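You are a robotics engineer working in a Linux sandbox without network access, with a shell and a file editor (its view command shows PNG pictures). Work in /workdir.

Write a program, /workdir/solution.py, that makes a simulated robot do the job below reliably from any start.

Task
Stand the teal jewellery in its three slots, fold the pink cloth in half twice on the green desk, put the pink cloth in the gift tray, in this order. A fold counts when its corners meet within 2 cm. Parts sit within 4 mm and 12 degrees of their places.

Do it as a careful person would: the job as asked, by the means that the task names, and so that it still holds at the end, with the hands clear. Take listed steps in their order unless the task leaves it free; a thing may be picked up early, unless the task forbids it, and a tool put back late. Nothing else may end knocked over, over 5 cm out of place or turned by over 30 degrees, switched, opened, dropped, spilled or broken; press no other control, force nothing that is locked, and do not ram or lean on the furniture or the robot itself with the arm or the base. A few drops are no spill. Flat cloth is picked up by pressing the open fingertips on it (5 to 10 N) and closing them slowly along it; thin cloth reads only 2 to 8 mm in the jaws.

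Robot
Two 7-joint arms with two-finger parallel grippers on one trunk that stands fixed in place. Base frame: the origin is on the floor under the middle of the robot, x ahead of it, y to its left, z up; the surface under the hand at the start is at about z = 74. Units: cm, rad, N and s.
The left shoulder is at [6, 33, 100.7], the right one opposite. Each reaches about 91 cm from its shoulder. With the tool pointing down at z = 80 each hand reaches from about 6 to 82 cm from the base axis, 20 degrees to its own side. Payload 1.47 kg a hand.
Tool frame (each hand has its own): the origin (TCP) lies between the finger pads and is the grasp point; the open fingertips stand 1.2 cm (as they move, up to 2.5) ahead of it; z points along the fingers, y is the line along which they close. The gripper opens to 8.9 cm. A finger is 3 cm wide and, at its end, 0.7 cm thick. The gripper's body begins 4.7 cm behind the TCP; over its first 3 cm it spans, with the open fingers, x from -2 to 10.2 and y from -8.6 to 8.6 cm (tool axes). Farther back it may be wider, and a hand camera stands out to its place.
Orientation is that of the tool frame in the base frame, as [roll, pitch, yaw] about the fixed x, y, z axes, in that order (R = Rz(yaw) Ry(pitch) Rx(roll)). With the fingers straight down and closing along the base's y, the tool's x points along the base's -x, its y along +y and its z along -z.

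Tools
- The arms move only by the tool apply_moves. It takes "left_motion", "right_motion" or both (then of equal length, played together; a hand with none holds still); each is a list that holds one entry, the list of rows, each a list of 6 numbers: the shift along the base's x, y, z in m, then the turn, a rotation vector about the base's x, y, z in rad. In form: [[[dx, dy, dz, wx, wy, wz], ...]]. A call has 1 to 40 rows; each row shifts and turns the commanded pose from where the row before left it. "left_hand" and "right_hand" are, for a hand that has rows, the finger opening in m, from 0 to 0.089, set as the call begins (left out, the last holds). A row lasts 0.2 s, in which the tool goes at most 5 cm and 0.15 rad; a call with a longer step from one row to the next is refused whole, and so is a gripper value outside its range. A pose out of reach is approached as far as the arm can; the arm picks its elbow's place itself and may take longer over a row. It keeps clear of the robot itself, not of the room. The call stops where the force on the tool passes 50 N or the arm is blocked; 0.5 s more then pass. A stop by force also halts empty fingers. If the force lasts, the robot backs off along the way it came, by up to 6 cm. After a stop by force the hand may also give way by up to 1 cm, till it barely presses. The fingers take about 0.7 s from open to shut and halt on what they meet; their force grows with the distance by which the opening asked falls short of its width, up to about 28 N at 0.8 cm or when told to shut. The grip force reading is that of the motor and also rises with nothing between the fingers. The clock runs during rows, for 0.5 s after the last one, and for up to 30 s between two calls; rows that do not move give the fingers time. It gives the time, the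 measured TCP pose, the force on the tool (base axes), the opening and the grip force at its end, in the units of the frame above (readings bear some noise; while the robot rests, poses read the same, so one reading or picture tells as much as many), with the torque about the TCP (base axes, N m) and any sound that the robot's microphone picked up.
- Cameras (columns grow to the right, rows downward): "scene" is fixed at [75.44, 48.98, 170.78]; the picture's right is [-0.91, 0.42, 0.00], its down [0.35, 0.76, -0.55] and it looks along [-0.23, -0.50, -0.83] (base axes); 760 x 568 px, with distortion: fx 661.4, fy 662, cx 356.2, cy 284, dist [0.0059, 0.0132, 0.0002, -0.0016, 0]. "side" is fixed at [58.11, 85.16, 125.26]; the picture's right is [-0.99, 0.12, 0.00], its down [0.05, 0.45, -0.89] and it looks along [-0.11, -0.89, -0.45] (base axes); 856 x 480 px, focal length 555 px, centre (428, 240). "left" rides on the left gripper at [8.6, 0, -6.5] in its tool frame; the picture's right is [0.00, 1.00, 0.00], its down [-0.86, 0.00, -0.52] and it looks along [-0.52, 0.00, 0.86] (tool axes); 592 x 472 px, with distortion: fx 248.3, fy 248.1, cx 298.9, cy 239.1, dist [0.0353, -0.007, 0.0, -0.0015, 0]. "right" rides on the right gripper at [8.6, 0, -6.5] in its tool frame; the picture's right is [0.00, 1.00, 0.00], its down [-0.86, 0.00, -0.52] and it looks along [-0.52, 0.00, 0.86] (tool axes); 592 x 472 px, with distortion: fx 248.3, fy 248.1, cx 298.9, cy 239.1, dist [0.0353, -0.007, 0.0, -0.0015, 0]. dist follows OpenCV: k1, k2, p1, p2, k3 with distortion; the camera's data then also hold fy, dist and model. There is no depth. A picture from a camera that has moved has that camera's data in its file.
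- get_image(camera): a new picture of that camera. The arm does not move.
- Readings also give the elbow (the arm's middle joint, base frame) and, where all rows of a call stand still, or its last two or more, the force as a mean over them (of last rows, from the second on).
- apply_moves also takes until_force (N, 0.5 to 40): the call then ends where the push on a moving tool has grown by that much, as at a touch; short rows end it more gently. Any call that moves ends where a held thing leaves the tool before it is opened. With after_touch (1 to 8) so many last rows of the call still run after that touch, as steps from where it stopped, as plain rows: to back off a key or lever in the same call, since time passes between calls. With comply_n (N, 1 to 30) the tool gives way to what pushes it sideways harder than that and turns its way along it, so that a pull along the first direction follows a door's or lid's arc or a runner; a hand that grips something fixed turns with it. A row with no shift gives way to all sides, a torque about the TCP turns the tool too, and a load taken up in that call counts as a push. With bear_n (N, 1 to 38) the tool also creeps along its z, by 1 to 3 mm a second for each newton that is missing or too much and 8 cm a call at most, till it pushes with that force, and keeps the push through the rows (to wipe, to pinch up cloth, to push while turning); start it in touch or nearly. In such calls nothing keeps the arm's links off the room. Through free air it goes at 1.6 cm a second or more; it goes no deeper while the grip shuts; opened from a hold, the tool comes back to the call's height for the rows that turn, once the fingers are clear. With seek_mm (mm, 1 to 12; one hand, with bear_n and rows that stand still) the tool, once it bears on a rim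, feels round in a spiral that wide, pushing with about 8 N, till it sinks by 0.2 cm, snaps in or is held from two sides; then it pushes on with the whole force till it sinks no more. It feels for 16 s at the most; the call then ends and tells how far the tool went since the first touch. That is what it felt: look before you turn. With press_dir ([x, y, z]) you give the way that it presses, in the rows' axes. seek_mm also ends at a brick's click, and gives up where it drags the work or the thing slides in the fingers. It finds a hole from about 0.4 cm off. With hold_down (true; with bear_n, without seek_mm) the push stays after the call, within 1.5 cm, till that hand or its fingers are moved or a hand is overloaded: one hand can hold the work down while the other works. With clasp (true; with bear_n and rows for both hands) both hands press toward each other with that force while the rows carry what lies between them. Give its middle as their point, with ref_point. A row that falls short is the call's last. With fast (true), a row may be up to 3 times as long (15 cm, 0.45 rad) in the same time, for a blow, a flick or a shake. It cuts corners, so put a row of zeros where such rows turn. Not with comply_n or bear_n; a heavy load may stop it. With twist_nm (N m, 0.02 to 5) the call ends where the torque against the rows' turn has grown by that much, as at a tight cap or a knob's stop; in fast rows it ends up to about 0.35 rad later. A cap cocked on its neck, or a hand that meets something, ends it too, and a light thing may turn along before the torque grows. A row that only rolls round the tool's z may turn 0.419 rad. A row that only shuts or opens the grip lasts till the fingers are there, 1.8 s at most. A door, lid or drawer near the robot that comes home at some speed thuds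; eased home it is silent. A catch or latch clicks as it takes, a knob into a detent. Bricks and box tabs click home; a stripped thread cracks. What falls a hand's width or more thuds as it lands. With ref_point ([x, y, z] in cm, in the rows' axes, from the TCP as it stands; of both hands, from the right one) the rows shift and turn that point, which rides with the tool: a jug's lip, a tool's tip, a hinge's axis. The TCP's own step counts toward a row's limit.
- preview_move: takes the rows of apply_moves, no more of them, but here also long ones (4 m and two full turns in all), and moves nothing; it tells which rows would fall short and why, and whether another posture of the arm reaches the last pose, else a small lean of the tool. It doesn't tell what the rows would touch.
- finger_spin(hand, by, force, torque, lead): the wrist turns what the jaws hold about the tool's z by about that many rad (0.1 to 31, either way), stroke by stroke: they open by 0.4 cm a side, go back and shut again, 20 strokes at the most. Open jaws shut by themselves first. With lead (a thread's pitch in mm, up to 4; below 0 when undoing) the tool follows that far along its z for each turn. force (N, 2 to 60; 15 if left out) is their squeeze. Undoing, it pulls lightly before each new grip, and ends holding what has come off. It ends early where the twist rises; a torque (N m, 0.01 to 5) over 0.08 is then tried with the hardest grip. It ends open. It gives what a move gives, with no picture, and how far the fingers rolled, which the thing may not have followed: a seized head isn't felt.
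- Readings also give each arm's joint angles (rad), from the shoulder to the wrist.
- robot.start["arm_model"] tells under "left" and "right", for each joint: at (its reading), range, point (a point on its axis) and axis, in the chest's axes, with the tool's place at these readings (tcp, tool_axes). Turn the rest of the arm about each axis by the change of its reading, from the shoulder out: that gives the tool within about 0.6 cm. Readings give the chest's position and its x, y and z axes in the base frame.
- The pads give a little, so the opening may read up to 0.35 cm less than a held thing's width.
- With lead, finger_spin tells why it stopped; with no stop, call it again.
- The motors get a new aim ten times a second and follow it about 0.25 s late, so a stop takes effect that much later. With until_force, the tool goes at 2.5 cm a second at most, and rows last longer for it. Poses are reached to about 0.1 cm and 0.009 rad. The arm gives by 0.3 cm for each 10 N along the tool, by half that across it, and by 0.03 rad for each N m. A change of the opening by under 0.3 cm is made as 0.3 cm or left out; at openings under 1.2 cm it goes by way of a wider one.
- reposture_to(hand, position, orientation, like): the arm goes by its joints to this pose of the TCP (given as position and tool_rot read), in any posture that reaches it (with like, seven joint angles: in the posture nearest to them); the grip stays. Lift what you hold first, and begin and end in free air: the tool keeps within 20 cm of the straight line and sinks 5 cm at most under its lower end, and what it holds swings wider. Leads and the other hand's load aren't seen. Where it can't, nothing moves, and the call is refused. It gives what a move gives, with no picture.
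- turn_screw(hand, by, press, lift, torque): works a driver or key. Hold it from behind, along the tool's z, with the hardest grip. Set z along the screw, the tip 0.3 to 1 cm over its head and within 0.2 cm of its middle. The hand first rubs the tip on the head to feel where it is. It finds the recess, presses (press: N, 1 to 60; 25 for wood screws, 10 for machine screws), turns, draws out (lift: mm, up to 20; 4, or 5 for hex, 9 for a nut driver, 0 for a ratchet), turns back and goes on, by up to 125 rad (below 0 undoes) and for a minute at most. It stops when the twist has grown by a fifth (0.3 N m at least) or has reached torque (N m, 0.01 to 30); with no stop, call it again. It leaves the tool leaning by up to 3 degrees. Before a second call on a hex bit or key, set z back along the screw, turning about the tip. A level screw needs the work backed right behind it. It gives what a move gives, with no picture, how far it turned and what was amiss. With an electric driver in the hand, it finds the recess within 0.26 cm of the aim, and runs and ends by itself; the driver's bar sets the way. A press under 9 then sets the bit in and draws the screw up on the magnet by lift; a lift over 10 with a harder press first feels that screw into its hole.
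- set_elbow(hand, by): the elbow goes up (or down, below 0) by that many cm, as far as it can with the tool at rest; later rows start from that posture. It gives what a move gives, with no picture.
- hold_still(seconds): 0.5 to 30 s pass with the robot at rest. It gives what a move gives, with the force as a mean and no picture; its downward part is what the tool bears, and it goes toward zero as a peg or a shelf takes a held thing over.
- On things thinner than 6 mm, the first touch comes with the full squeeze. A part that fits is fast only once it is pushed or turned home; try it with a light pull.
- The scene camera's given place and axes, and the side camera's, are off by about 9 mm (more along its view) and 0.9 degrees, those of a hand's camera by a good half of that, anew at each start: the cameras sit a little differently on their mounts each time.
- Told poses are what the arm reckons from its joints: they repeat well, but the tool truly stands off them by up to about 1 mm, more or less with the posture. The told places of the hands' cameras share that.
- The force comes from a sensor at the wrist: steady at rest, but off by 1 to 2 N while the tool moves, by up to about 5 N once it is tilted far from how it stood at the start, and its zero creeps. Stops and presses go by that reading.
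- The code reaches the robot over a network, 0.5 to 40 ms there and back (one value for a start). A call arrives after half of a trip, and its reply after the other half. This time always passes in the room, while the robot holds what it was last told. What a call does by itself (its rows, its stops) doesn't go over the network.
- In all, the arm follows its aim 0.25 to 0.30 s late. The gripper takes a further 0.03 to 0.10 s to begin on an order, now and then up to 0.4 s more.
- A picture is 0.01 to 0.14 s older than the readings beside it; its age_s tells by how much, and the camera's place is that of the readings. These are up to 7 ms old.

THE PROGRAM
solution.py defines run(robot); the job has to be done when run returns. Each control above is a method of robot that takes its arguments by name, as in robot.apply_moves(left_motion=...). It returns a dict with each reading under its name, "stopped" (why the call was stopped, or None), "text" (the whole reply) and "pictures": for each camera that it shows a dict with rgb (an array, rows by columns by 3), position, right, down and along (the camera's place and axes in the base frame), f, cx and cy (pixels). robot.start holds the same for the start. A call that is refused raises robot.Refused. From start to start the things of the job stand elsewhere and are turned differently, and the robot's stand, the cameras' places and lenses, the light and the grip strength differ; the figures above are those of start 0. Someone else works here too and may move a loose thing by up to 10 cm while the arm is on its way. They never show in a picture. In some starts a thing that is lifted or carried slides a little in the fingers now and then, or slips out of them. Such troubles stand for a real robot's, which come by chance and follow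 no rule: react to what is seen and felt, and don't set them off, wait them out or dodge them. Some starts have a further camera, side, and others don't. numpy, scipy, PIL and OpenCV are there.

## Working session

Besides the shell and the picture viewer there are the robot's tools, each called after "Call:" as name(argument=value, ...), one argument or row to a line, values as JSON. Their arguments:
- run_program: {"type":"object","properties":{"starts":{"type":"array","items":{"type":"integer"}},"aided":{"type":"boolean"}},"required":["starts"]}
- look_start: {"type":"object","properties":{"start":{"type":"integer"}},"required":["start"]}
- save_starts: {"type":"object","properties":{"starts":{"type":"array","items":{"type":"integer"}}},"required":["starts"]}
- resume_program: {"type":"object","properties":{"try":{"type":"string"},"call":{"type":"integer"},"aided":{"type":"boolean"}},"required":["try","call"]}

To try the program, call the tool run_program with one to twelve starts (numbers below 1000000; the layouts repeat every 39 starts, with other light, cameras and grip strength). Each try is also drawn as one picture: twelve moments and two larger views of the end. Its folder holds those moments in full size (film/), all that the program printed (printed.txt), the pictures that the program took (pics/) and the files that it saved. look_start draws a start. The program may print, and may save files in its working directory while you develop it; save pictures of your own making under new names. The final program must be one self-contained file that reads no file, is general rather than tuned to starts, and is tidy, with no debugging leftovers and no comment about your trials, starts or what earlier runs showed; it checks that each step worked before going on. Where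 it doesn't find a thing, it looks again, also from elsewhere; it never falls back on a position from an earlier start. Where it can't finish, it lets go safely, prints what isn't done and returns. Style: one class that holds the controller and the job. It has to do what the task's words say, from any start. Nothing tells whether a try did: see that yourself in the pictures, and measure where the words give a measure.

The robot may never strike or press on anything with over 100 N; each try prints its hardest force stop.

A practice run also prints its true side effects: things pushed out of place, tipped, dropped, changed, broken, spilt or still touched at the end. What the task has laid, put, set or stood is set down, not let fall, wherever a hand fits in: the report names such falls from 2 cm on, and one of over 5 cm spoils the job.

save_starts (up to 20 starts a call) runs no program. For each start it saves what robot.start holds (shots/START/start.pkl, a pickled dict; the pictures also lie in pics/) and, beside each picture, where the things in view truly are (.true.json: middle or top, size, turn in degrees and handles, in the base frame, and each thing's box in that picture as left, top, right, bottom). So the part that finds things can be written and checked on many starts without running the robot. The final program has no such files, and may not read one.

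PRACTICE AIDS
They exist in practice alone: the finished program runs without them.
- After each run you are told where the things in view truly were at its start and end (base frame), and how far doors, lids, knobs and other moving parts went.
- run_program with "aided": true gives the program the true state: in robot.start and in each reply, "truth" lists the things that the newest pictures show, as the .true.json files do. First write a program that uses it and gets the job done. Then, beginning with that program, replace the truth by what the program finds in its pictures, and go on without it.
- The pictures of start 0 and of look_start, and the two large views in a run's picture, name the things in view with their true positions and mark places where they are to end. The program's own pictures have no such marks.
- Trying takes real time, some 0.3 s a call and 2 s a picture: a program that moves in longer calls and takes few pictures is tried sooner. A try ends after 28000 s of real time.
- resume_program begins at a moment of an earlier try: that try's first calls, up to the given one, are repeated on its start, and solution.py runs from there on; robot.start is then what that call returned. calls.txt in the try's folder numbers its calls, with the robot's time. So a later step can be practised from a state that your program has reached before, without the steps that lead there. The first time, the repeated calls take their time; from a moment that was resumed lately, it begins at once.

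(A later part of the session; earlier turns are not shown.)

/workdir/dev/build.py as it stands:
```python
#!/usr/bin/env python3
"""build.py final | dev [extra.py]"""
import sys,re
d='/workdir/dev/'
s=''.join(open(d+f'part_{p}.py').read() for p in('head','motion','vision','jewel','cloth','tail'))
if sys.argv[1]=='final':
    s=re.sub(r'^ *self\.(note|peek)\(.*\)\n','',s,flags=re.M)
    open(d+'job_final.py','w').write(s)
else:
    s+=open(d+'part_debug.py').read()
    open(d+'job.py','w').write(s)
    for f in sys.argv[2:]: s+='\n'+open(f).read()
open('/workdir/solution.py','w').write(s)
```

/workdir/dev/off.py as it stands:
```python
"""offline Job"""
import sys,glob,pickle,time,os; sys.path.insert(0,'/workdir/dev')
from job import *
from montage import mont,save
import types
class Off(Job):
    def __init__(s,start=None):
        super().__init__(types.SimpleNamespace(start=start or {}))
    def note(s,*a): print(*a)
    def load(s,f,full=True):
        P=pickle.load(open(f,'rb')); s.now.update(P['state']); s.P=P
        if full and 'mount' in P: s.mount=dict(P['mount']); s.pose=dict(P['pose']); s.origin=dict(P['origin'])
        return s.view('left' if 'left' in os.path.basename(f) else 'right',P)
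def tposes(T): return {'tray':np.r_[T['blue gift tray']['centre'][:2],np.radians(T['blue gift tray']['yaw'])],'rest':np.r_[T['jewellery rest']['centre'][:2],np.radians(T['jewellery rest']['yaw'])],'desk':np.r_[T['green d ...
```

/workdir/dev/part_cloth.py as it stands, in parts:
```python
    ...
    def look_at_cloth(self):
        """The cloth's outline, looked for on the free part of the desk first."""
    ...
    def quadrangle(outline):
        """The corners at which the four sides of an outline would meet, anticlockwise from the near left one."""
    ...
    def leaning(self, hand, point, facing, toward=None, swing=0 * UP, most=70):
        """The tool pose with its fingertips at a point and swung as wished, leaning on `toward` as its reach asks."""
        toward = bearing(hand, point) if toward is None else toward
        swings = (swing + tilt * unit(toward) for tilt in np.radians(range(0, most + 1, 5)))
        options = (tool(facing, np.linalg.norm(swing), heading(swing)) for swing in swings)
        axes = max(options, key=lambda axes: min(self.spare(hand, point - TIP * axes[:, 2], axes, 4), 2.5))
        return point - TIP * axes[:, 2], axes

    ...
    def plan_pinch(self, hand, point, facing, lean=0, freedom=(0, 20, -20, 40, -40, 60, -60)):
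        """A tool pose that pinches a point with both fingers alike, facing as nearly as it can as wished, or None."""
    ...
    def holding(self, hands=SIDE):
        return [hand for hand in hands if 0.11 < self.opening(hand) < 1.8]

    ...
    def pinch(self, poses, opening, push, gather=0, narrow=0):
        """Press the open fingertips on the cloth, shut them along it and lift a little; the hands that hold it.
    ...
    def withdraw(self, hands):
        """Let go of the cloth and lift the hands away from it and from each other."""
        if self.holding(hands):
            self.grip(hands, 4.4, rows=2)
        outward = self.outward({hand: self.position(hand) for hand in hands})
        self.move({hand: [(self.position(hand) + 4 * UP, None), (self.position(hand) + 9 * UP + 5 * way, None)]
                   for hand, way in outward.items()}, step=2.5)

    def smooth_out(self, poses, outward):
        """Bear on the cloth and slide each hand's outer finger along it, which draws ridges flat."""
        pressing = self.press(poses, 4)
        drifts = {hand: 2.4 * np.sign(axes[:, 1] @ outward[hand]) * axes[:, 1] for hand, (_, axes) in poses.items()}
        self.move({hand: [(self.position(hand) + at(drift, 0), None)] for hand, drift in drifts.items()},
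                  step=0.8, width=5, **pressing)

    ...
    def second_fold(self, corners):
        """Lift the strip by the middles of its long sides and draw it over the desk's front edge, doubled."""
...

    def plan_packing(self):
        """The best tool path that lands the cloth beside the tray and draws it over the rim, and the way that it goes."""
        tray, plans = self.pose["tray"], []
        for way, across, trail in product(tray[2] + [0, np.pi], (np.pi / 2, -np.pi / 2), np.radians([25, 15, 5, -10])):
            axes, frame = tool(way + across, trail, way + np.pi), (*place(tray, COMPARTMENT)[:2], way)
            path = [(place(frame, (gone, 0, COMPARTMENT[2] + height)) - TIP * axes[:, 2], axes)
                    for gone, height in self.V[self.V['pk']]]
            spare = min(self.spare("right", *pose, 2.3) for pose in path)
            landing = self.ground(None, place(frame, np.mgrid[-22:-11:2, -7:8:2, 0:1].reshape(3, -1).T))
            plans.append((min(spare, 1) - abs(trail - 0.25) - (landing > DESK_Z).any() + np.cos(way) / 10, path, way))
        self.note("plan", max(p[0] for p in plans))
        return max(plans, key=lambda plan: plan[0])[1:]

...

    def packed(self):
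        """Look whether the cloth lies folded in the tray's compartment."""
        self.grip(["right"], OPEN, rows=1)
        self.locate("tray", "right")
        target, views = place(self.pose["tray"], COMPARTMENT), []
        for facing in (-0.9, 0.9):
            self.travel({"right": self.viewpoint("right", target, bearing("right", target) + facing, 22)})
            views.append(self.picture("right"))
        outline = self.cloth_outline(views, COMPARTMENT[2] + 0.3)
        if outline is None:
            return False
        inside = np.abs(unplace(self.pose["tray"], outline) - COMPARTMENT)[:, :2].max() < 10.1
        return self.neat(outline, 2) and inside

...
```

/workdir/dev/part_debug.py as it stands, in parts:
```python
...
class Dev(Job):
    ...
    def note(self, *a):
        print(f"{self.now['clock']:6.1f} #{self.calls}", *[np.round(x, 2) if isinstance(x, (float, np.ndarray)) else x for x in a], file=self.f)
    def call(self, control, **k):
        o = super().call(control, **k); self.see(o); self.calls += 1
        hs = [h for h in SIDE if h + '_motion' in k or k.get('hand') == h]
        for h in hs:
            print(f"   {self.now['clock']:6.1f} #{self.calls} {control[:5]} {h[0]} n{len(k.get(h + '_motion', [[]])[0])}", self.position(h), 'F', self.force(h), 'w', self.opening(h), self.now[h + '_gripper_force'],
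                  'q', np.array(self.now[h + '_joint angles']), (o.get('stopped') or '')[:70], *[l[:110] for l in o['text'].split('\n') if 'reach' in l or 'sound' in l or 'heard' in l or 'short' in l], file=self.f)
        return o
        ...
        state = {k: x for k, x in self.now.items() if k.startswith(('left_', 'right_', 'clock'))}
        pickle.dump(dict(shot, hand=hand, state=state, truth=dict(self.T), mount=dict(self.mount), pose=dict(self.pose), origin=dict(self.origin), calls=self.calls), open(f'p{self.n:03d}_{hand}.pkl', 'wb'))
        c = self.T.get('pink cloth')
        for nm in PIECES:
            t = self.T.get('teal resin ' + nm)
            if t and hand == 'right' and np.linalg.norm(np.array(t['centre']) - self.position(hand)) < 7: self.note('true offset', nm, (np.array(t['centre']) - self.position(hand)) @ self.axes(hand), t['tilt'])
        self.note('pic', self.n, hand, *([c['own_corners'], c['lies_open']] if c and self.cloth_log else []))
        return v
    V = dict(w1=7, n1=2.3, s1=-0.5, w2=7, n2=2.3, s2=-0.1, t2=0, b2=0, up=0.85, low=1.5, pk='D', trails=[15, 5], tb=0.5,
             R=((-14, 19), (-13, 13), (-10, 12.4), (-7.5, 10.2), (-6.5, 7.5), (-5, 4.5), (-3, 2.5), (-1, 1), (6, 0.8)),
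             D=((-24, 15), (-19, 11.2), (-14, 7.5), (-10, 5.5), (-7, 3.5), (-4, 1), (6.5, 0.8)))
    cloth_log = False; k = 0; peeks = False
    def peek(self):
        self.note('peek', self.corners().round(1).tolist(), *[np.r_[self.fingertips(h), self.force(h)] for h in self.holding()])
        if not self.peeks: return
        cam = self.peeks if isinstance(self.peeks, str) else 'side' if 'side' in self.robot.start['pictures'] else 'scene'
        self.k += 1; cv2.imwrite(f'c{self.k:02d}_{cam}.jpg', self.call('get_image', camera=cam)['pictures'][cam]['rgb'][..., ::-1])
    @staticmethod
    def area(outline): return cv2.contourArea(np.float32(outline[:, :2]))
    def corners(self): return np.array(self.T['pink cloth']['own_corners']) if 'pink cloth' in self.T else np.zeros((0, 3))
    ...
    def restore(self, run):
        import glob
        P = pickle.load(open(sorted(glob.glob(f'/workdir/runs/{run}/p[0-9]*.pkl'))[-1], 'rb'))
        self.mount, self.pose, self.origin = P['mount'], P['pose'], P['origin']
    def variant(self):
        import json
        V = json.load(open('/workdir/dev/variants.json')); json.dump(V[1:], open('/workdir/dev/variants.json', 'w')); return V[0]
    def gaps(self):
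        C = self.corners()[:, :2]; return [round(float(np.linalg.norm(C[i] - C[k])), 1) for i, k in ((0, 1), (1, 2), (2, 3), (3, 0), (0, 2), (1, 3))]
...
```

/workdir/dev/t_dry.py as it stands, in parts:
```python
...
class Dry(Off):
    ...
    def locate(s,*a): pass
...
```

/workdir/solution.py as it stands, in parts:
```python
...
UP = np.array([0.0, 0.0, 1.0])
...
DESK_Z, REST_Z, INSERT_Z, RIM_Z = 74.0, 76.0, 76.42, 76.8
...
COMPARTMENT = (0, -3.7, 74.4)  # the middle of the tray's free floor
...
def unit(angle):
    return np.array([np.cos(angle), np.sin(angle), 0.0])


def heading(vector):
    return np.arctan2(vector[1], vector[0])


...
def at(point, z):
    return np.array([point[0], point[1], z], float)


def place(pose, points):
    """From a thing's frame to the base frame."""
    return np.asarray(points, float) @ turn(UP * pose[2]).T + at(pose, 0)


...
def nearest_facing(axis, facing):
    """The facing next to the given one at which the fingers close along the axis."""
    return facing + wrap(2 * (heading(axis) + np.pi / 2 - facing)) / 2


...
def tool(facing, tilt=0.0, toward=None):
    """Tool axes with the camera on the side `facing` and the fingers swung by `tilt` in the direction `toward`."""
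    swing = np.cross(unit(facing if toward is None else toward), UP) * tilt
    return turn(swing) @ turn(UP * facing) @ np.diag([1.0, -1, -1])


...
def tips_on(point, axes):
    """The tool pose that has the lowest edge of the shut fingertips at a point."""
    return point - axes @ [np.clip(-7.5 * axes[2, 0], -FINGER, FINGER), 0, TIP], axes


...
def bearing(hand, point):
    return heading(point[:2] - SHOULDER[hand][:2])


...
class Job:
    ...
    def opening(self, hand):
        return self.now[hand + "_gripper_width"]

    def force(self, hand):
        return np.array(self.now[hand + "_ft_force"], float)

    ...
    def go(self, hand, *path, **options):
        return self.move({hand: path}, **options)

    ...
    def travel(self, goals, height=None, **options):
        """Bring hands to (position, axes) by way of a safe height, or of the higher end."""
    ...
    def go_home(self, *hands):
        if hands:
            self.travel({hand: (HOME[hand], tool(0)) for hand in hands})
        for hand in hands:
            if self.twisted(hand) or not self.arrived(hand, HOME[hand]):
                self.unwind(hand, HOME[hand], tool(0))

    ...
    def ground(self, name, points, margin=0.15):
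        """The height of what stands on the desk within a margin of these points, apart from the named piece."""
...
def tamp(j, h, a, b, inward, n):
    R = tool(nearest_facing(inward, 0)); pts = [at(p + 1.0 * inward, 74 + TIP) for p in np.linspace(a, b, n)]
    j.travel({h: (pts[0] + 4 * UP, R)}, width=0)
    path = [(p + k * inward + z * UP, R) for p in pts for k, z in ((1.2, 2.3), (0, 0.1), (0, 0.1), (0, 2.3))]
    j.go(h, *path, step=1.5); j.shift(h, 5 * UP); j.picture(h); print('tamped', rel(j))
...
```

```bash
cd /workdir; cat dev/part_head.py | sed -n 1,177p; cat dev/part_motion.py
```

```text
"""Stand the jewellery in its slots, fold the cloth twice and lay it in the gift tray.

Lengths are in cm and angles in rad, in the base frame unless said otherwise.
The pose of a thing on the desk is (x, y, yaw).
"""
from itertools import permutations, product

import cv2
import numpy as np
from scipy.ndimage import gaussian_filter1d, minimum_filter1d
from scipy.optimize import least_squares
from scipy.spatial.transform import Rotation

UP = np.array([0.0, 0.0, 1.0])
PATIENCE = 5400  # seconds after which the cloth is given up

# The robot.
SIDE = {"left": 1, "right": -1}
SHOULDER = {"left": np.array([6, 33, 100.7]), "right": np.array([6, -33, 100.7])}
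HOME = {"left": np.array([34, 40, 104.0]), "right": np.array([34, -38, 104.0])}
OPEN = 8.9
WRIST = 24.7  # from the wrist to the TCP
TIP = 2.5  # from the TCP to the tips of nearly shut fingers
FINGER = 1.5  # half of a finger's width
HAND_HULL = np.array(
    [(11.3, y, z) for y in (-2, 2) for z in (-10.3, -6.3)]
    + [(-5.5, y, z) for y in (-3, 3) for z in (-13, -8)]
    + [(5.3 * np.cos(a), 5.3 * np.sin(a), z) for a in np.arange(8) * np.pi / 4 for z in (-10, -14, -18, -22)]
)
KNUCKLES = np.array([(x, y, z) for x in (-2, 2) for y in (-1, 1) for z in (-3.5, -7.7)])
MOUNT_SPREAD = np.array([0.35, 0.35, 0.7, 0.006, 0.006, 0.006])

# The things, each in its own frame but with heights above the floor.
DESK_Z, REST_Z, INSERT_Z, RIM_Z = 74.0, 76.0, 76.42, 76.8
DESK_HALF, REST_HALF, TRAY_HALF = (25.0, 44.7), (10.5, 3.0), (10.3, 14.0)
SLOT_Y = 9.95
COMPARTMENT = (0, -3.7, 74.4)  # the middle of the tray's free floor
CLOTH = 29.2  # the side of the square cloth
FOLDED = CLOTH / np.array([(1, 1), (2, 1), (2, 2)])  # its width and depth after so many folds
PIECES = {
    "pendant": dict(radius=2.0, width=0.7, stand=(7.4, 0, 76.7), slot=7.38, slot_half=(1.98, 0.41)),
    "ring": dict(radius=1.3, width=1.0, stand=(2.1, 0, 76.5), slot=2.08, slot_half=(1.29, 0.56)),
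    "bangle": dict(radius=3.8, width=2.0, stand=(-5.3, 0, 78.2), slot=-5.52, slot_half=(3.35, 1.06)),
}

# Where the fingertips can take hold of a thing: its thickness there, then points with the tool's facing.
HOLDS = {
    "rest": (6.0, [((x, 0, 74.4), flip) for x in (0, 3, -3, 5.5, -5.5) for flip in (0, np.pi)]),
    "tray": (0.4, [((x, y, 75.0), facing + flip) for flip in (0, np.pi)
                   for x, y, facing in ((10.1, -4, np.pi / 2), (-10.1, -4, np.pi / 2), (0, -13.8, 0))]),
}

# Outlines: centre, half size, height of a side seen from without and from within, colour step inward.
REDDER, BLUER, DARKER = np.array([1, -1, 0]), np.array([0, -1, 1]), -np.ones(3) / 3
OUTLINES = {
    "desk": [((0, 0), DESK_HALF, None, DESK_Z, -REDDER)],
    "rest": [((0, 0), REST_HALF, DESK_Z + 0.1, REST_Z, REDDER)],
    "tray": [((0, 0), TRAY_HALF, DESK_Z + 0.15, RIM_Z, BLUER)]
    + [((p["slot"], SLOT_Y), p["slot_half"], INSERT_Z, INSERT_Z, DARKER) for p in PIECES.values()],
}

# Looks from above: the height of the plane, then patches of centre, half size and colour.
GREEN = (150, 155, 136)
LOOKS = {
    "rest": (75.5, [((0, 0), (12.5, 5), GREEN), ((0, 0), REST_HALF, (185, 148, 100))]),
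    "tray": (INSERT_Z, [((0, 0), (12, 15.7), GREEN), ((0, 0), TRAY_HALF, (78, 85, 105)),
                        ((0, SLOT_Y), (9.9, 3.7), (205, 192, 170))]
             + [((p["slot"], SLOT_Y), p["slot_half"], (120, 110, 98)) for p in PIECES.values()]),
}


def unit(angle):
    return np.array([np.cos(angle), np.sin(angle), 0.0])


def heading(vector):
    return np.arctan2(vector[1], vector[0])


def wrap(angle):
    return (angle + np.pi) % (2 * np.pi) - np.pi


def turn(rotvec):
    return Rotation.from_rotvec(rotvec).as_matrix()


def at(point, z):
    return np.array([point[0], point[1], z], float)


def place(pose, points):
    """From a thing's frame to the base frame."""
    return np.asarray(points, float) @ turn(UP * pose[2]).T + at(pose, 0)


def unplace(pose, points):
    """From the base frame to a thing's frame."""
    return (np.asarray(points, float) - at(pose, 0)) @ turn(UP * pose[2])


def nearest_facing(axis, facing):
    """The facing next to the given one at which the fingers close along the axis."""
    return facing + wrap(2 * (heading(axis) + np.pi / 2 - facing)) / 2


def gap_to_box(pose, half, points):
    """Level distance from points to the rectangle of that pose and half size."""
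    return np.linalg.norm(np.maximum(np.abs(unplace(pose, points)[..., :2]) - half, 0), axis=-1)


def tool(facing, tilt=0.0, toward=None):
    """Tool axes with the camera on the side `facing` and the fingers swung by `tilt` in the direction `toward`."""
    swing = np.cross(unit(facing if toward is None else toward), UP) * tilt
    return turn(swing) @ turn(UP * facing) @ np.diag([1.0, -1, -1])


def tip_at(opening):
    """From the TCP to the fingertips, which swing back as they open."""
    return np.sqrt(5.5 ** 2 - (opening / 2 - 0.85) ** 2) - 3


def hull(opening):
    """The outermost points of a hand, in the tool frame."""
    return np.r_[HAND_HULL, KNUCKLES * [1, 6.5 + opening / 4, 1]]


def tips_on(point, axes):
    """The tool pose that has the lowest edge of the shut fingertips at a point."""
    return point - axes @ [np.clip(-7.5 * axes[2, 0], -FINGER, FINGER), 0, TIP], axes


def swing_and_facing(axes):
    swing = np.cross(-UP, axes[:, 2])
    size = np.linalg.norm(swing) + 1e-12
    swing *= np.arctan2(size, -axes[2, 2]) / size
    return swing, heading(turn(-swing) @ axes[:, 0])


def bearing(hand, point):
    return heading(point[:2] - SHOULDER[hand][:2])


def spare_stretch(hand, position, axes):
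    """How much farther the arm could stretch."""
    to_shoulder = SHOULDER[hand] - (position - WRIST * axes[..., 2])
    across = np.linalg.norm(np.cross(to_shoulder, axes[..., 2]), axis=-1)
    return 64.8 - np.hypot(across - 7.6, (to_shoulder * axes[..., 2]).sum(-1))


def spare_reach(hand, position, axes):
    """How much farther the arm could stretch or draw in."""
    return min(spare_stretch(hand, position, axes), np.linalg.norm(position - WRIST * axes[:, 2] - SHOULDER[hand]) - 26)


def shades(rgb):
    """Redness, blueness and brightness, of which the first two hardly change with the light."""
    red, green, blue = np.moveaxis(np.log(np.asarray(rgb, np.float32) + 5), -1, 0)
    return np.stack([red - green, blue - green, green / 4], -1)


def grow(mask, pixels):
    disc = cv2.getStructuringElement(cv2.MORPH_ELLIPSE, (2 * abs(pixels) + 1,) * 2)
    return (cv2.dilate if pixels > 0 else cv2.erode)(mask.astype(np.uint8), disc) > 0


class Job:
    def __init__(self, robot):
        self.robot = robot
        self.now = dict(robot.start)
        self.mount = {hand: np.zeros(6) for hand in SIDE}
        self.pose = {}
        self.origin = {}
        self.seated = []
        self.chance = np.random.default_rng()
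        self.done = dict.fromkeys(["fold the cloth twice", "put the cloth in the tray"], False)

    # ---------------------------------------------------------------- motion

    def call(self, control, **arguments):
        reply = getattr(self.robot, control)(**arguments)
        self.now.update(reply)
        return reply

    def position(self, hand):
        return np.array(self.now[hand + "_position"], float)

    def axes(self, hand):
        return Rotation.from_euler("xyz", self.now[hand + "_tool_rot"]).as_matrix()

    def opening(self, hand):
        return self.now[hand + "_gripper_width"]

    def force(self, hand):
        return np.array(self.now[hand + "_ft_force"], float)

    def spare_room(self, position, axes, opening):
        """How far the hand stays from the wall behind the desk and from the sill that stands out of it."""
        if "desk" not in self.pose:
            return np.full(np.shape(position)[:-1], np.inf)
        points = position[..., None, :] + hull(opening) @ np.swapaxes(axes, -1, -2)
        wall = self.pose["desk"][0] + DESK_HALF[0] - np.interp(points[..., 2], [89, 93], [0.3, 6.2])
        return (wall - points[..., 0]).min(-1)

    def spare(self, hand, position, axes, opening=OPEN, rise=0.0):
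        """The least that the arm's reach and the room leave over, at a pose and on the way up from it."""
        if abs(wrap(swing_and_facing(axes)[1] - bearing(hand, position))) > 2.6:
            return -np.inf
        return min(min(spare_reach(hand, p, axes), self.spare_room(p, axes, opening))
                   for p in (position, position + rise * UP))

    def waypoints(self, hand, path):
        """A path as rows of position, swing and facing, turning so that the wrist stays within its range."""
        position, (swing, facing) = self.position(hand), swing_and_facing(self.axes(hand))
        wound = bearing(hand, position) + SIDE[hand] * self.now[hand + "_joint angles"][6]
        keys = [np.r_[position, swing, wound + wrap(facing - wound)]]
        for position, axes in path:
            if axes is None:
                keys.append(np.r_[position, keys[-1][3:]])
            else:
                swing, facing = swing_and_facing(axes)
                straight = bearing(hand, position)
                keys.append(np.r_[position, swing, straight + wrap(facing - straight)])
        return np.array(keys)

    def rows(self, paths, step, width):
        """Rows of equal number for the hands, bent where they would come too near the wall or the end of reach."""
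        keys = {hand: self.waypoints(hand, path) for hand, path in paths.items()}
        rows = {hand: [] for hand in paths}
        for leg in range(len(next(iter(paths.values())))):
            count = max(max(np.linalg.norm(k[leg + 1, :3] - k[leg, :3]) / step,
                            np.linalg.norm(k[leg + 1, 3:] - k[leg, 3:]) / 0.13) for k in keys.values())
            count = max(int(np.ceil(count)), 1)
            while True:
                steps = {}
                for hand, k in keys.items():
                    line = np.linspace(k[leg], k[leg + 1], count + 1)
                    turns = Rotation.from_rotvec(line[:, 3:6]) * Rotation.from_rotvec(line[:, 6:] * UP)
                    first = 1 if leg == 0 else 0
                    points, axes = line[first:, :3], turns.as_matrix()[first:] * [1, -1, -1]
                    points[:, 0] += np.minimum(self.spare_room(points, axes, max(self.opening(hand), width)) - 0.7, 0)
                    outward = (points - SHOULDER[hand]) * [1, 1, 0]
                    outward /= np.linalg.norm(outward, axis=1, keepdims=True)
                    points += 1.1 * np.minimum(spare_stretch(hand, points, axes), 0)[:, None] * outward
                    steps[hand] = np.c_[np.diff(line[:, :3], axis=0) / 100, (turns[1:] * turns[:-1].inv()).as_rotvec()]
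                if all(np.linalg.norm(s.reshape(-1, 2, 3), axis=2).max(0) @ [0, 1] < 0.148
                       and np.linalg.norm(s[:, :3], axis=1).max() < 0.049 for s in steps.values()) or count > 200:
                    break
                count += 1
            for hand in rows:
                rows[hand] += steps[hand].tolist()
        return rows

    def move(self, paths, step=4.5, width=None, **options):
        """Move hands along paths of (position, axes or None); true if nothing stopped them."""
        rows = self.rows(paths, step, width or 0)
        for first in range(0, len(next(iter(rows.values()))), 40):
            arguments = dict(options)
            for hand in rows:
                arguments[hand + "_motion"] = [rows[hand][first:first + 40]]
                if width is not None:
                    arguments[hand + "_hand"] = width / 100
            if self.call("apply_moves", **arguments)["stopped"]:
                return False
        return True

    def go(self, hand, *path, **options):
        return self.move({hand: path}, **options)

    def shift(self, hand, by, **options):
        return self.go(hand, (self.position(hand) + by, None), **options)

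    def grip(self, hands, width, rows=3, **options):
        for hand in hands:
            options[hand + "_motion"] = [[[0.0] * 6] * rows]
            if width is not None:
                options[hand + "_hand"] = width / 100
        self.call("apply_moves", **options)

    def arrived(self, hand, position, within=0.5):
        return np.linalg.norm(self.position(hand) - position) < within

    def travel(self, goals, height=None, **options):
        """Bring hands to (position, axes) by way of a safe height, or of the higher end."""
        paths = {}
        for hand, (position, axes) in goals.items():
            here = self.position(hand)
            floor = max(here[2], position[2]) if height is None else height
            paths[hand] = [(at(here, max(here[2], min(floor, 90))), None),
                           (at(position, max(position[2], min(floor, 90))), axes), (position, axes)]
        self.move(paths, **options)
        return all(self.arrived(hand, goal[0]) for hand, goal in goals.items())

    def unwind(self, hand, position, axes):
        """Go by the joints to a pose in free air, in the posture with the elbow up and no twist in the arm."""
        straight, side = bearing(hand, position), SIDE[hand]
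        like = [-side * straight, 0, 0, 2, 0, 1, side * wrap(swing_and_facing(axes)[1] - straight)]
        try:
            self.call("reposture_to", hand=hand, position=position.tolist(), like=like,
                      orientation=Rotation.from_matrix(axes).as_euler("xyz").tolist())
        except self.robot.Refused:
            self.go(hand, (position, axes))

    def twisted(self, hand):
        joints = self.now[hand + "_joint angles"]
        return abs(joints[2]) > 0.8 or abs(joints[4]) > 1.5 or joints[5] < 0

    def go_home(self, *hands):
        if hands:
            self.travel({hand: (HOME[hand], tool(0)) for hand in hands})
        for hand in hands:
            if self.twisted(hand) or not self.arrived(hand, HOME[hand]):
                self.unwind(hand, HOME[hand], tool(0))

    def viewpoint(self, hand, target, facing, distance):
        """A pose whose fingers point at the target from that distance, as upright as reach and room allow."""
        toward = bearing(hand, target)
        options = [tool(facing, tilt, toward) for tilt in np.radians(np.arange(0, 51, 5))]
        axes = max(options, key=lambda a: min(self.spare(hand, target - distance * a[:, 2], a), 2.5))
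        return target - distance * axes[:, 2], axes
```

```bash
cd /workdir; cat dev/x20.py; echo ----; cat dev/x19.py; echo ----; cat dev/t_fold.py; echo; cat dev/variants.json; ls runs | tail -30; nproc
```

```text
class Enough(Exception): pass
LIMIT = 480
def rel(j):
    C = j.corners(); return f"{(C - C.mean(0))[:, :2].round(1).tolist()} z {np.round(C[:, 2] - 74, 1)} max {max(j.gaps())} top {j.T['pink cloth']['top_z'] - 74:.1f}"
def gap1(j):
    G = j.gaps(); return min(max(G[0], G[2]), max(G[1], G[3]))
def wrap_stage(j, name, st):
    f = getattr(j, name)
    def g(*a, **k):
        st['folding'] = name in ('first_fold', 'second_fold', 'pack')
        j.note('R', name, 'begin', j.gaps()); r = f(*a, **k); j.note('R', name, 'end', r if isinstance(r, (bool, np.bool_)) else '', rel(j))
        G = j.gaps(); j.story.append({'first_fold': f'F1={gap1(j)}', 'second_fold': f'F2={max(G)}', 'pack': f'P={max(G)}', 'packed': str(r), 'mend': 'm', 'spread': ''}[name]); return r
    setattr(j, name, g)
def MAIN(j):
    look = j.look_at_cloth; st = dict(folding=False); neat = j.neat
    def limited():
        if j.now['clock'] > LIMIT + 70 * st['folding']: raise Enough
        return look()
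    def lenient(o, folds):
        r = neat(o, folds)
        if folds and not r: j.story.append('x')
        return r if folds == 0 else gap1(j) < 3.2 and max(j.gaps()) > 25 if folds == 1 else max(j.gaps()) < 3.5
    j.look_at_cloth = limited; j.neat = lenient
    for n in ('first_fold', 'second_fold', 'pack', 'packed', 'mend', 'spread'): wrap_stage(j, n, st)
    def tell(*a): print(' '.join(str(x) for x in (*j.story, *a) if x != '').replace(' 0.', ' .')); j.story.clear()
    try:
        j.quick_start()
        while True: j.done = dict.fromkeys(j.done, False); j.fold_and_pack(); tell('OK', round(j.now['clock']))
    except Enough: tell()
----
def rel(j):
    C = j.corners(); return f"{(C - C.mean(0))[:, :2].round(1).tolist()} z {np.round(C[:, 2] - 74, 1)} max {max(j.gaps())} top {j.T['pink cloth']['top_z'] - 74:.1f}"
def MAIN(j):
    v = j.variant(); j.restore(v['run']); j.V = dict(j.V, **v); j.peeks = v.get('peeks', False)
    P = pickle.load(open(f"/workdir/runs/{v['run']}/{v['top']}_top.pkl", 'rb')); j.pose = P['pose']
    print({k: x for k, x in v.items() if k not in ('run', 'top')})
    peek = j.peek
    def p2(): peek(); print('  ', rel(j), *[np.r_[j.opening(h), j.force(h)].round(1) for h in j.holding()])
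    j.peek = p2
    j.second_fold(j.quadrangle(P['outline'])); print('F2', rel(j))
    if v.get('pack'): j.pack(j.quadrangle(j.look_at_cloth())); print('P', rel(j)); print(j.packed())
----
import glob,re,sys,ast,numpy as np
def corners(l): return np.array(ast.literal_eval(re.search(r'(\[\[.*?\]\])',l)[1]))
def show(C): return ' '.join('(%.1f %.1f %.1f)'%tuple(c) for c in C)
for f in sorted(glob.glob(f'/workdir/runs/{sys.argv[1]}*/log.txt')):
    on=False
    for l in open(f):
        w=l.split()
        if len(w)<3: continue
        if w[2]=='TOP':
            top=l; k=w[3]
        elif w[2]=='NEAT' and on=='n': print('  ',*w[2:]); on=False
        elif w[2]=='R' and w[3]==sys.argv[2] and w[4]=='begin':
            on=True; C=corners(top); M=at=np.r_[C.mean(0)[:2],74]; print(f.split('/')[-2][-3:],'top',k,w[1],'before',show(C-M),end='')
        elif w[2]=='R' and w[3]==sys.argv[2] and w[4]=='end': print('\n   after ',*w[6:],end=''); on='n'
        elif on is True and w[2] in('shut','PINCH','ridge'): print('  ',*[x for x in w[2:] if x[0]!="["],end='')
        elif on is True and w[2]=='peek' and len(sys.argv)>3:
            C=corners(l); print('\n   peek  ',show(C-np.r_[C.mean(0)[:2],74]),*['F'+x for x in re.findall(r'\[ *[-\d.]+ +[-\d.]+ +[-\d.]+( +[-\d.]+ +[-\d.]+ +[-\d.]+) *\]',l.split(']]')[1])],end='')

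[]076_start261
076_start269
076_start271
076_start272
076_start282
077_start221
078_start221
079_start221
080_start221
081_start221
082_start221
083_start221
084_start312
084_start313
084_start315
084_start317
084_start321
084_start323
084_start325
084_start327
084_start329
084_start330
084_start335
084_start347
085_start221
086_start221
087_start221
088_start221
089_start221
090_start221
2
```

```bash
cd /workdir; for r in 087 088 089 090; do echo $r; head -c 1200 runs/${r}_start221/printed.txt | cut -c1-200 | grep -v '^   '; tail -2 runs/${r}_start221/calls.txt | cut -c1-150; tail -1 runs/${r}_start221/log.txt; done; ls runs/090_start221; sed -n 226,234p dev/part_cloth.py; cat dev/tops.py; cat dev/peeks.py
```

```text
087
{'up': 0, 'peeks': 'left', 'b2': 4}
F2 [[0.1, 0.4], [0.4, 0.6], [0.1, 0.3], [-0.7, -1.3]] z [0.7 0.7 0.6 0.4] max 2.2 top 1.6
231 496.3 s apply_moves
232 499.3 s apply_moves
 499.3 #17 real 122.36
088
F2 [[0.2, 0.4], [0.7, 0.7], [0.6, 0.8], [-1.5, -1.8]] z [0.4 0.2 0.4 0.1] max 3.3 top 2.5
  in  [[0.2, 0.4], [0.7, 0.7], [0.6, 0.8], [-1.5, -1.8]] z [0.4 0.2 0.4 0.1] max 3.3 top 2.5
pat [1. 0.] 1.3 [[0.2, 0.4], [0.7, 0.7], [0.6, 0.8], [-1.5, -1.8]] z [0.4 0.2 0.4 0.1] max 3.3 top 2.5
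  in  [[0.2, -0.6], [0.8, -0.7], [0.6, -0.6], [-1.4, -2.6]] z [0.5 0.3 0.4 0.1] max 2.9 top 2.5
pat [ 0. -1.] 1.3 [[0.2, -0.2], [0.7, -0.1], [0.5, -0.1], [-1.4, -2.5]] z [0.2 0.1 0.2 0.1] max 3.2 top 2.5
  in  [[0.2, -0.2], [0.7, -0.1], [0.5, -0.1], [-1.4, -2.5]] z [0.2 0.1 0.2 0.1] max 3.2 top 2.5
pat [1. 0.] 2.2 [[0.2, -0.2], [0.7, -0.1], [0.5, -0.1], [-1.4, -2.5]] z [0.2 0.1 0.2 0.1] max 3.2 top 2.5
  in  [[0.1, -2.6], [0.7, -2.4], [0.5, -2.4], [-1.3, -4.4]] z [0.3 0.1 0.2 0.5] max 2.8 top 2.5
pat [ 0. -1.] 2.2 [[-0.1, -1.7], [0.5, -1.6], [0.3, -1.6], [-1.5, -4.1]] z [0.2 0.1 0.2 0.1] max 3.2 top 2.5
257 530.9 s apply_moves
258 530.9 s get_image
 530.9 #43 real 151.43
089
{'up': 0.85, 'b2': 5, 't2': 0.2, 'low': 3.2, 'tamp': 1}
tamped [[-14.4, -0.0], [14.6, 0.2], [14.5, 0.3], [-14.5, -0.4]] z [0.1 0.1 0.1 0.1] max 29.1 top 1.1
[[-14.4, -0.0], [14.6, 0.2], [14.5, 0.3], [-14.5, -0.4]] z [0.1 0.1 0.1 0.1] max 29.1 top 1.1
F2 [[-0.0, 0.1], [0.5, 0.2], [0.2, 0.1], [-0.5, -0.4]] z [0.5 0.3 0.4 0.4] max 1.2 top 2.4
237 518.4 s apply_moves
238 518.4 s get_image
 518.4 #23 real 190.61
090
{'up': 0.85, 'b2': 5, 't2': 0.2, 'low': 3.2, 'tamp': 0}
F2 [[0.3, 0.6], [0.5, 0.3], [-0.1, 0.1], [-0.8, -0.9]] z [0.8 0.7 0.8 0.7] max 1.9 top 2.5
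228 497.8 s apply_moves
229 497.8 s get_image
 497.8 #14 real 112.61
calls.txt
film
film.png
log.txt
p001_left.jpg
p001_left.pkl
pics
printed.txt
solution.py

    def pair_score(self, outline, left, right, held):
        """How likely two tips are the ends of one hem; the two that were held last are put behind others."""
        round_trip, between = 0.2 * len(outline), abs(left["along"] - right["along"])
        score = left["merit"] + right["merit"] - 0.4 * max(min(between, round_trip - between) - 30, 0)
        score += 0.8 * (np.cross(left["point"] - right["point"], outline.mean(0) - right["point"])[2] > 0)
        score -= 3 * (len(held) == 2 and all(min(np.linalg.norm(tip["point"] - p) for p in held) < 7
                                             for tip in (left, right)))
        return score + self.chance.normal(0, 0.25)
"""tops.py cols dir...: the top views of the given tries, one block of rows per try"""
import sys,glob,cv2,numpy as np
cols=int(sys.argv[1]); rows=[]
for pat in sys.argv[2:]:
  pat,*sl=pat.split(':'); sl=slice(*[int(s) if s else None for s in sl]) if sl else slice(None)
  for d in sorted(glob.glob(f'/workdir/runs/{pat}*')):
    fs=sorted(glob.glob(d+'/c*_top.jpg'),key=lambda f:int(f.split('/')[-1][1:-8]))[sl]
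    W=min(1600//cols,400); ims=[]
    for f in fs:
        im=cv2.resize(cv2.imread(f),(W,W),interpolation=cv2.INTER_AREA); cv2.putText(im,d.split('start')[1]+' '+f.split('/')[-1][:-8],(3,14),0,0.45,(0,255,255),1); ims.append(im)
    while len(ims)%cols: ims.append(ims[0]*0)
    rows+=[np.hstack(ims[i:i+cols]) for i in range(0,len(ims),cols)]
cv2.imwrite('/workdir/view/a.png',np.vstack(rows))
import cv2,glob,numpy as np,sys
rows=[]
for run in sys.argv[2:]:
    fs=sorted(glob.glob(f'/workdir/runs/{run}*/c*_{sys.argv[1]}.jpg'))[:6]
    ims=[cv2.resize(cv2.imread(f)[130:472,130:470],(320,320),interpolation=cv2.INTER_CUBIC) for f in fs]
    while len(ims)<6: ims.append(ims[0]*0)
    rows.append(np.hstack(ims[:5]))
cv2.imwrite('/workdir/view/a.png',np.vstack(rows))
```

```bash
cd /workdir; cp dev/part_cloth.py dev/old_cloth_090.py; python3 - <<'E'
import re
p='dev/part_cloth.py'; s=open(p).read()
a=s.index('    def plan_packing(self):'); b=s.index('    def packed(self):')
s=s[:a]+'''    def tamp(self, start, end):
        """Press a crease sharp with the shut fingertips, bit by bit; the cloth lies to the left of the line."""
        along = unit(heading(end - start))
        inward, count = np.cross(UP, along), round(np.linalg.norm(end - start) / 2.9)
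        facing, path = nearest_facing(inward, bearing("right", start)), []
        for point in np.linspace(start + 1.4 * along, end - 1.4 * along, count) + inward:
            position, axes = tips_on(at(point, DESK_Z), self.leaning("right", point, facing, heading(along), most=40)[1])
            path += [(position + back * inward + height * UP, axes) for back, height in ((1.2, 2.8), (0, 0.1), (0, 0.1), (0, 2.8))]
        self.go_home("left")
        self.travel({"right": (path[0][0] + 3 * UP, path[0][1])}, width=0)
        self.go("right", *path, (path[-1][0] + 5 * UP, None), step=1.5)

    def plan_packing(self, corners):
        """The pose that pinches the packet's hems, the tool path that draws it over the tray's rim, and its way."""
        hem, tray, plans = corners[0] + self.V['at'] * (corners[1] - corners[0]), self.pose["tray"], []
        body = heading(corners[2:].mean(0) - corners[:2].mean(0))
        for way, across, trail in product(tray[2] + [0, np.pi], (np.pi / 2, -np.pi / 2), np.radians([15, 0, -15])):
            pose = self.plan_pinch("right", hem + self.V['pi'] * unit(body), body - across, 0, (0, 10, -10))
            frame = (*place(tray, COMPARTMENT)[:2], way)
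            path = [(place(frame, (gone, self.V['aside'], COMPARTMENT[2] + height)), tool(way + across, trail * min(height / 5, 1), way + np.pi))
                    for gone, height in self.V[self.V['pk']]]
            path = [tips_on(*station) for station in path]
            spare = min(self.spare("right", *station, 5) for station in path)
            landing = self.ground(None, place(frame, np.mgrid[-22:-11:2, -7:8:2, 0:1].reshape(3, -1).T))
            if pose:
                plans.append((min(spare, 1) - abs(trail - 0.2) - (landing > DESK_Z).any() + np.cos(way) / 10, pose, path, way))
        self.note("plan", max(p[0] for p in plans))
        return max(plans, key=lambda plan: plan[0], default=[None])[1:]

    def pack(self, corners):
        """Lift the folded cloth by all its hems at once and draw it into the compartment; false if out of reach."""
        self.go_home("left")
        self.locate("tray", "right")
        plan = self.plan_packing(corners)
        if not plan or self.ground(None, corners).max() > DESK_Z:
            return False
        pose, path, way = plan
        if self.pinch({"right": pose}, self.V['pw'], 8, narrow=self.V['pn']):
            self.peek()
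            here, body = self.position("right"), unit(heading(corners.mean(0) - pose[0]))
            self.go("right", (here + 2 * body + 5 * UP, None), (at(here + 7 * body, DESK_Z + 24), None),
                    (at(path[0][0], DESK_Z + 24), path[0][1]), path[0], step=2.5)
            self.call("hold_still", seconds=0.5)
            self.peek()
            self.go("right", *path[1:], step=1.8)
            self.peek()
            self.smooth_out({"right": (path[-1][0] - 1.2 * UP, path[-1][1])}, {"right": unit(way)})
            self.peek()
        self.withdraw(["right"])
        return True

'''+s[b:]
open(p,'w').write(s)
p='dev/part_debug.py'; s=open(p).read()
s=s.replace("t2=0, b2=0, up=0.85, low=1.5, pk='D',","t2=0.2, b2=5, up=0.85, low=3.2, pk='D', at=0.5, aside=0, pi=2.45, pw=3.8, pn=0,")
s=s.replace("D=((-24, 15), (-19, 11.2), (-14, 7.5), (-10, 5.5), (-7, 3.5), (-4, 1), (6.5, 0.8)))","D=((-24, 14), (-19, 10.5), (-14, 7.5), (-10, 5.5), (-6, 3.5), (-2, 2), (3.5, 1.2)))")
open(p,'w').write(s)
E
cat > dev/x23.py <<'E'
def rel(j, ref=None):
    C = j.corners(); ref = C.mean(0) if ref is None else ref
    return f"{(C - ref)[:, :2].round(1).tolist()} z {np.round(C[:, 2] - 74, 1)} max {max(j.gaps())} top {j.T['pink cloth']['top_z'] - 74:.1f}"
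def MAIN(j):
    v = j.variant(); j.restore(v['run']); j.V = dict(j.V, **v)
    P = pickle.load(open(f"/workdir/runs/{v['run']}/{v['top']}_top.pkl", 'rb')); j.pose = P['pose']
    print({k: x for k, x in v.items() if k not in ('run', 'top')}); Q = j.quadrangle(P['outline'])
    j.tamp(Q[1], Q[2]); print('T1', rel(j))
    j.second_fold(j.quadrangle(j.look_at_cloth())); print('F2', rel(j))
    Q = j.quadrangle(j.look_at_cloth())
    if v.get('tamp2'):
        j.tamp(Q[2], Q[3]); print('T2', rel(j)); Q = j.quadrangle(j.look_at_cloth())
    j.peeks = 'right'; peek = j.peek
    def p2(): peek(); print('  ', rel(j), *[np.r_[j.opening(h), j.force(h)].round(2) for h in j.holding()])
    j.peek = p2
    j.pack(Q); print('P', rel(j)); print(j.packed())
E
python3 dev/build.py dev dev/x23.py; echo '[{"run":"064_start221","top":"c11","tamp2":1}]' > dev/variants.json; python3 -c "
import ast;ast.parse(open('solution.py').read())"; cat dev/t_dry.py | head -40
```

```text
from off import *
from truth import *
class Dry(Off):
    V=Dev.V
    def note(s,*a):
        if a[0]=='plan' and a[1]<-0.5: print(n,*a)
    def peek(s): pass
    def __init__(s,T,d):
        super().__init__(); s.pose=tposes(T); s.pose['tray'][:2]+=d; s.seated=list(PIECES); s.worst={}; s.stage=''
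        for h in SIDE: s.set(h,HOME[h],tool(0)); s.now[h+'_gripper_width']=0.3; s.now[h+'_ft_force']=[0,0,0]
    def set(s,h,p,R):
        s.now[h+'_position']=p; s.now[h+'_tool_rot']=Rotation.from_matrix(R).as_euler('xyz')
        s.now[h+'_joint angles']=[0,0,0,2,0,1,SIDE[h]*wrap(swing_and_facing(R)[1]-bearing(h,p))]
    def call(s,control,**k):
        if control=='apply_moves':
            hs=[h for h in SIDE if h+'_motion' in k]
            for h in hs:
                if h+'_hand' in k: s.now[h+'_gripper_width']=max(k[h+'_hand']*100,0.3)
            for i in range(len(k[hs[0]+'_motion'][0])):
                for h in hs:
                    r=np.array(k[h+'_motion'][0][i]); p=s.position(h)+100*r[:3]; R=turn(r[3:])@s.axes(h); s.set(h,p,R)
                    B=p+np.r_[hull(s.opening(h)),[(x,0,z) for x in (3,6,9) for z in (-6.5,)]]@R.T; g=s.ground(None,B,1.0); c=(B[:,2]-g)[g>74.5]
                    for key,val in (('clear',c.min() if len(c) else 9),('reach',spare_reach(h,p,R))):
                        s.worst[s.stage,key]=min(s.worst.get((s.stage,key),(9,)),(val,h[0],str(p.round()),str(R[:,2].round(1)),round(np.degrees(swing_and_facing(R)[1]))))
        return dict(stopped=None)
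    def relocate(s,name,goal,lift): s.pose[name]=goal
    def locate(s,*a): pass
def rect(c,w,d): return np.array([at(c,74)+[x*d/2,y*w/2,0] for x,y in((-1,1),(-1,-1),(1,-1),(1,1))])
rng=np.random.default_rng(int(sys.argv[1]) if len(sys.argv)>1 else 0)
for n in range(39):
    T=truth(n); d=np.zeros(2)
    if len(sys.argv)>1:
        for _ in range(99):
            d=unit(rng.uniform(0,7))[:2]*rng.uniform(4,10); j=Dry(T,d); Q=place(j.pose['tray'],np.array([(x,y,0) for x in(-10.3,10.3) for y in(-14,14)]))
            if j.on_desk(Q,0).all() and gap_to_box(j.pose['tray'],TRAY_HALF,place(j.pose['rest'],[(x,0,0) for x in(-10,0,10)])).min()>3: break
    j=Dry(T,d)
    try: j.park_rest()
    except RuntimeError as e: print(n,e); continue
    b=j.bench(); out=[]
    taken=max(place(j.pose[name], np.array([(-x, y, 0), (x, y, 0), (x, -y, 0), (-x, -y, 0)]))[:, 1].max() for name, (x, y) in (("tray", TRAY_HALF), ("rest", REST_HALF)))
```

Call:
resume_program(
  try="064_start221",
  call=215,
  aided=true,
)

```text
start 221: the program ran to its end; ended at 599 s after 58 calls; force stops 0; side effects: none; picture: runs/091_start221/film.png
truly, at the start (base frame, cm): blue gift tray middle [49.5, -17.7, 75.4], turned -14.0 degrees; teal resin bangle middle [37.5, 26.7, 78.2], turned 100.0 degrees; teal resin ring middle [38.8, 19.4, 76.5], turned 100.0 degrees; teal resin pendant middle [39.7, 14.2, 76.7], turned 100.0 degrees; pink cloth middle [61.8, 19.8, 75.6], its own corners [[64.3, 10.0, 74.1], [56.7, 16.1, 74.1], [64.7, 31.3, 74.1], [68.5, 28.9, 74.1]], 27% lying open; green desk top [54.9, -6.2, 74.0], turned -90.0 degrees; gift tray top [48.6, -21.3, 74.4], turned -14.0 degrees; jewellery rest middle [38.4, 21.5, 75.0], turned -80.0 degrees; door lever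 middle [82.2, 56.2, 102.1], turned to -0.0 degrees (shut 0.0, open 40.0)
truly, at the end (base frame, cm): blue gift tray middle [49.5, -17.7, 75.4], turned -14.0 degrees; teal resin bangle middle [68.1, -18.7, 78.2], turned 70.0 degrees; teal resin ring middle [65.4, -26.0, 76.5], turned 70.0 degrees; teal resin pendant middle [63.5, -30.9, 76.7], turned 69.0 degrees; pink cloth middle [38.9, -18.7, 75.2], its own corners [[52.8, -29.4, 74.5], [29.2, -22.2, 71.5], [27.6, -18.1, 66.8], [36.6, -20.7, 77.6]], 39% lying open; green desk top [54.9, -6.2, 74.0], turned -90.0 degrees; gift tray top [48.6, -21.3, 74.4], turned -14.0 degrees; jewellery rest middle [66.1, -24.1, 75.0], turned -110.0 degrees
truly, parts that move: door lever turns from 0 (shut) to 40 (open) degrees: -0 at the start, -0 to -0 on the way, -0 at the end
{'tamp2': 1}
T1 [[-14.4, 0.1], [14.5, 0.2], [14.4, 0.2], [-14.6, -0.4]] z [0.1 0.1 0.1 0.1] max 29.1 top 1.2
F2 [[-0.1, 0.2], [0.4, 0.1], [0.0, -0.1], [-0.5, -0.4]] z [0.6 0.5 0.6 0.7] max 1.0 top 2.1
T2 [[0.2, 0.0], [0.2, 0.3], [-0.1, 0.1], [-0.4, -0.4]] z [0.7 0.7 0.8 0.8] max 0.9 top 2.4
   [[-0.3, -1.6], [0.4, 0.8], [0.1, 0.6], [-0.1, 0.0]] z [0.9 0.5 0.7 0.7] max 2.5 top 3.2 [0.25 0.1  0.   0.1 ]
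   [[-0.7, -4.7], [-2.4, -2.8], [4.1, 7.0], [-1.0, 0.5]] z [ 11.5 -12.5 -16.1  -2.9] max 12.6 top 15.5 [0.25 0.2  0.6  0.4 ]
   [[15.9, -6.2], [-7.6, 0.1], [-7.7, 4.2], [-0.7, 1.7]] z [ 0.5 -3.4 -8.4  3. ] max 25.8 top 3.9 [0.25 0.   0.1  0.5 ]
   [[16.2, -6.8], [-7.3, 0.4], [-8.9, 4.5], [0.1, 1.9]] z [ 0.5 -2.5 -7.2  3.6] max 27.6 top 4.1
P [[16.2, -6.8], [-7.3, 0.4], [-8.9, 4.5], [0.1, 1.9]] z [ 0.5 -2.5 -7.2  3.6] max 27.6 top 4.1
False
```

```bash
cd /workdir; ls runs/091_start221 | head -50 | tr '\n' ' '; python3 - <<'E'
import cv2,glob,numpy as np
fs=sorted(glob.glob('/workdir/runs/091*/c*.jpg')); print(fs)
ims=[]
for f in fs[:8]:
    im=cv2.imread(f)
    if 'top' not in f: im=im[100:472,110:490]
    ims.append(cv2.resize(im,(400,400)))
while len(ims)<8: ims.append(ims[0]*0)
cv2.imwrite('/workdir/view/a.png',np.vstack([np.hstack(ims[:4]),np.hstack(ims[4:])]))
E
grep -n -A14 ' plan ' runs/091_start221/log.txt | cut -c1-140
```

```text
c01_top.jpg c01_top.pkl c02_top.jpg c02_top.pkl c03_top.jpg c03_top.pkl c04_right.jpg c05_right.jpg c06_right.jpg c07_right.jpg c08_top.jpg c08_top.pkl calls.txt film film.png log.txt p001_left.jpg p001_left.pkl p002_right.jpg p002_right.pkl p003_left.jpg p003_left.pkl p004_right.jpg p004_right.pkl p005_left.jpg p005_left.pkl p006_right.jpg p006_right.pkl p007_right.jpg p007_right.pkl p008_right.jpg p008_right.pkl p009_right.jpg p009_right.pkl p010_right.jpg p010_right.pkl pics printed.txt solution.py ['/workdir/runs/091_start221/c01_top.jpg', '/workdir/runs/091_start221/c02_top.jpg', '/workdir/runs/091_start221/c03_top.jpg', '/workdir/runs/091_start221/c04_right.jpg', '/workdir/runs/091_start221/c05_right.jpg', '/workdir/runs/091_start221/c06_right.jpg', '/workdir/runs/091_start221/c07_right.jpg', '/workdir/runs/091_start221/c08_top.jpg']
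58: 552.0 #34 plan 1.04
59-    559.0 #35 apply r n17 [39.7  10.64 85.71] F [0.2 0.1 0.7] w 3.8 0.0 q [ 1.    0.39 -0.1   1.86  0.05  0.89  2.38] 
60-    560.6 #36 apply r n5 [39.53 10.43 77.63] F [ 0.3 -0.1  0.6] w 3.8 0.1 q [ 1.    0.53 -0.09  1.91  0.06  0.7   2.38] 
61-    561.5 #37 apply r n2 [39.56 10.42 76.74] F [ 0.3 -0.1  0.7] w 3.8 0.1 q [ 0.99  0.55 -0.08  1.92  0.07  0.68  2.37] 
62-    562.7 #38 apply r n3 [39.66 10.51 76.6 ] F [-1.  -1.6  8.7] w 3.8 0.9 q [ 0.99  0.55 -0.08  1.91  0.07  0.68  2.37] 
63-    568.2 #39 apply r n1 [39.62 10.61 76.68] F [-1.   0.2  8.1] w 0.25 5.1 q [ 0.99  0.55 -0.08  1.91  0.08  0.68  2.37] 
64- 568.2 #39 shut 0.25
65-    569.4 #40 apply r n3 [39.59 10.42 78.52] F [0.1 0.  0.1] w 0.25 5.1 q [ 0.99  0.51 -0.09  1.91  0.07  0.72  2.37] 
66- 569.4 #40 PINCH ['right'] 0.25
67- 569.4 #40 peek [[36.5, 15.6, 74.9], [37.2, 18.0, 74.5], [36.9, 17.8, 74.7], [36.7, 17.2, 74.7]] [39.58 10.43 76.02  0.1   0.    0.1 ]
68-    576.9 #42 apply r n35 [ 25.83 -15.58  90.77] F [-0.1  0.5  0.2] w 0.25 5.0 q [ 0.89 -0.53 -0.31  2.67  0.06  1.15 -0.71] 
69- 578.0 #43 peek [[26.4, -20.7, 85.5], [24.7, -18.8, 61.5], [31.2, -9.0, 57.9], [26.1, -15.5, 71.1]] [ 25.18 -15.41  88.41   0.2    0.6   
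70-    582.7 #45 apply r n21 [ 52.22 -22.27  78.07] F [0.  0.1 0.5] w 0.25 4.6 q [ 0.72  0.4  -0.52  2.16  0.35  0.72 -1.35] 
71- 582.7 #45 peek [[52.3, -28.7, 74.5], [28.8, -22.4, 70.6], [28.7, -18.3, 65.6], [35.7, -20.8, 77.0]] [ 52.06 -22.23  75.58   0.     0.1  
72-    584.0 #47 apply r n2 [ 52.24 -22.19  77.61] F [0. 0. 2.] w 0.25 5.6 q [ 0.72  0.41 -0.5   2.16  0.36  0.7  -1.36] stopped in row 2 (r
```

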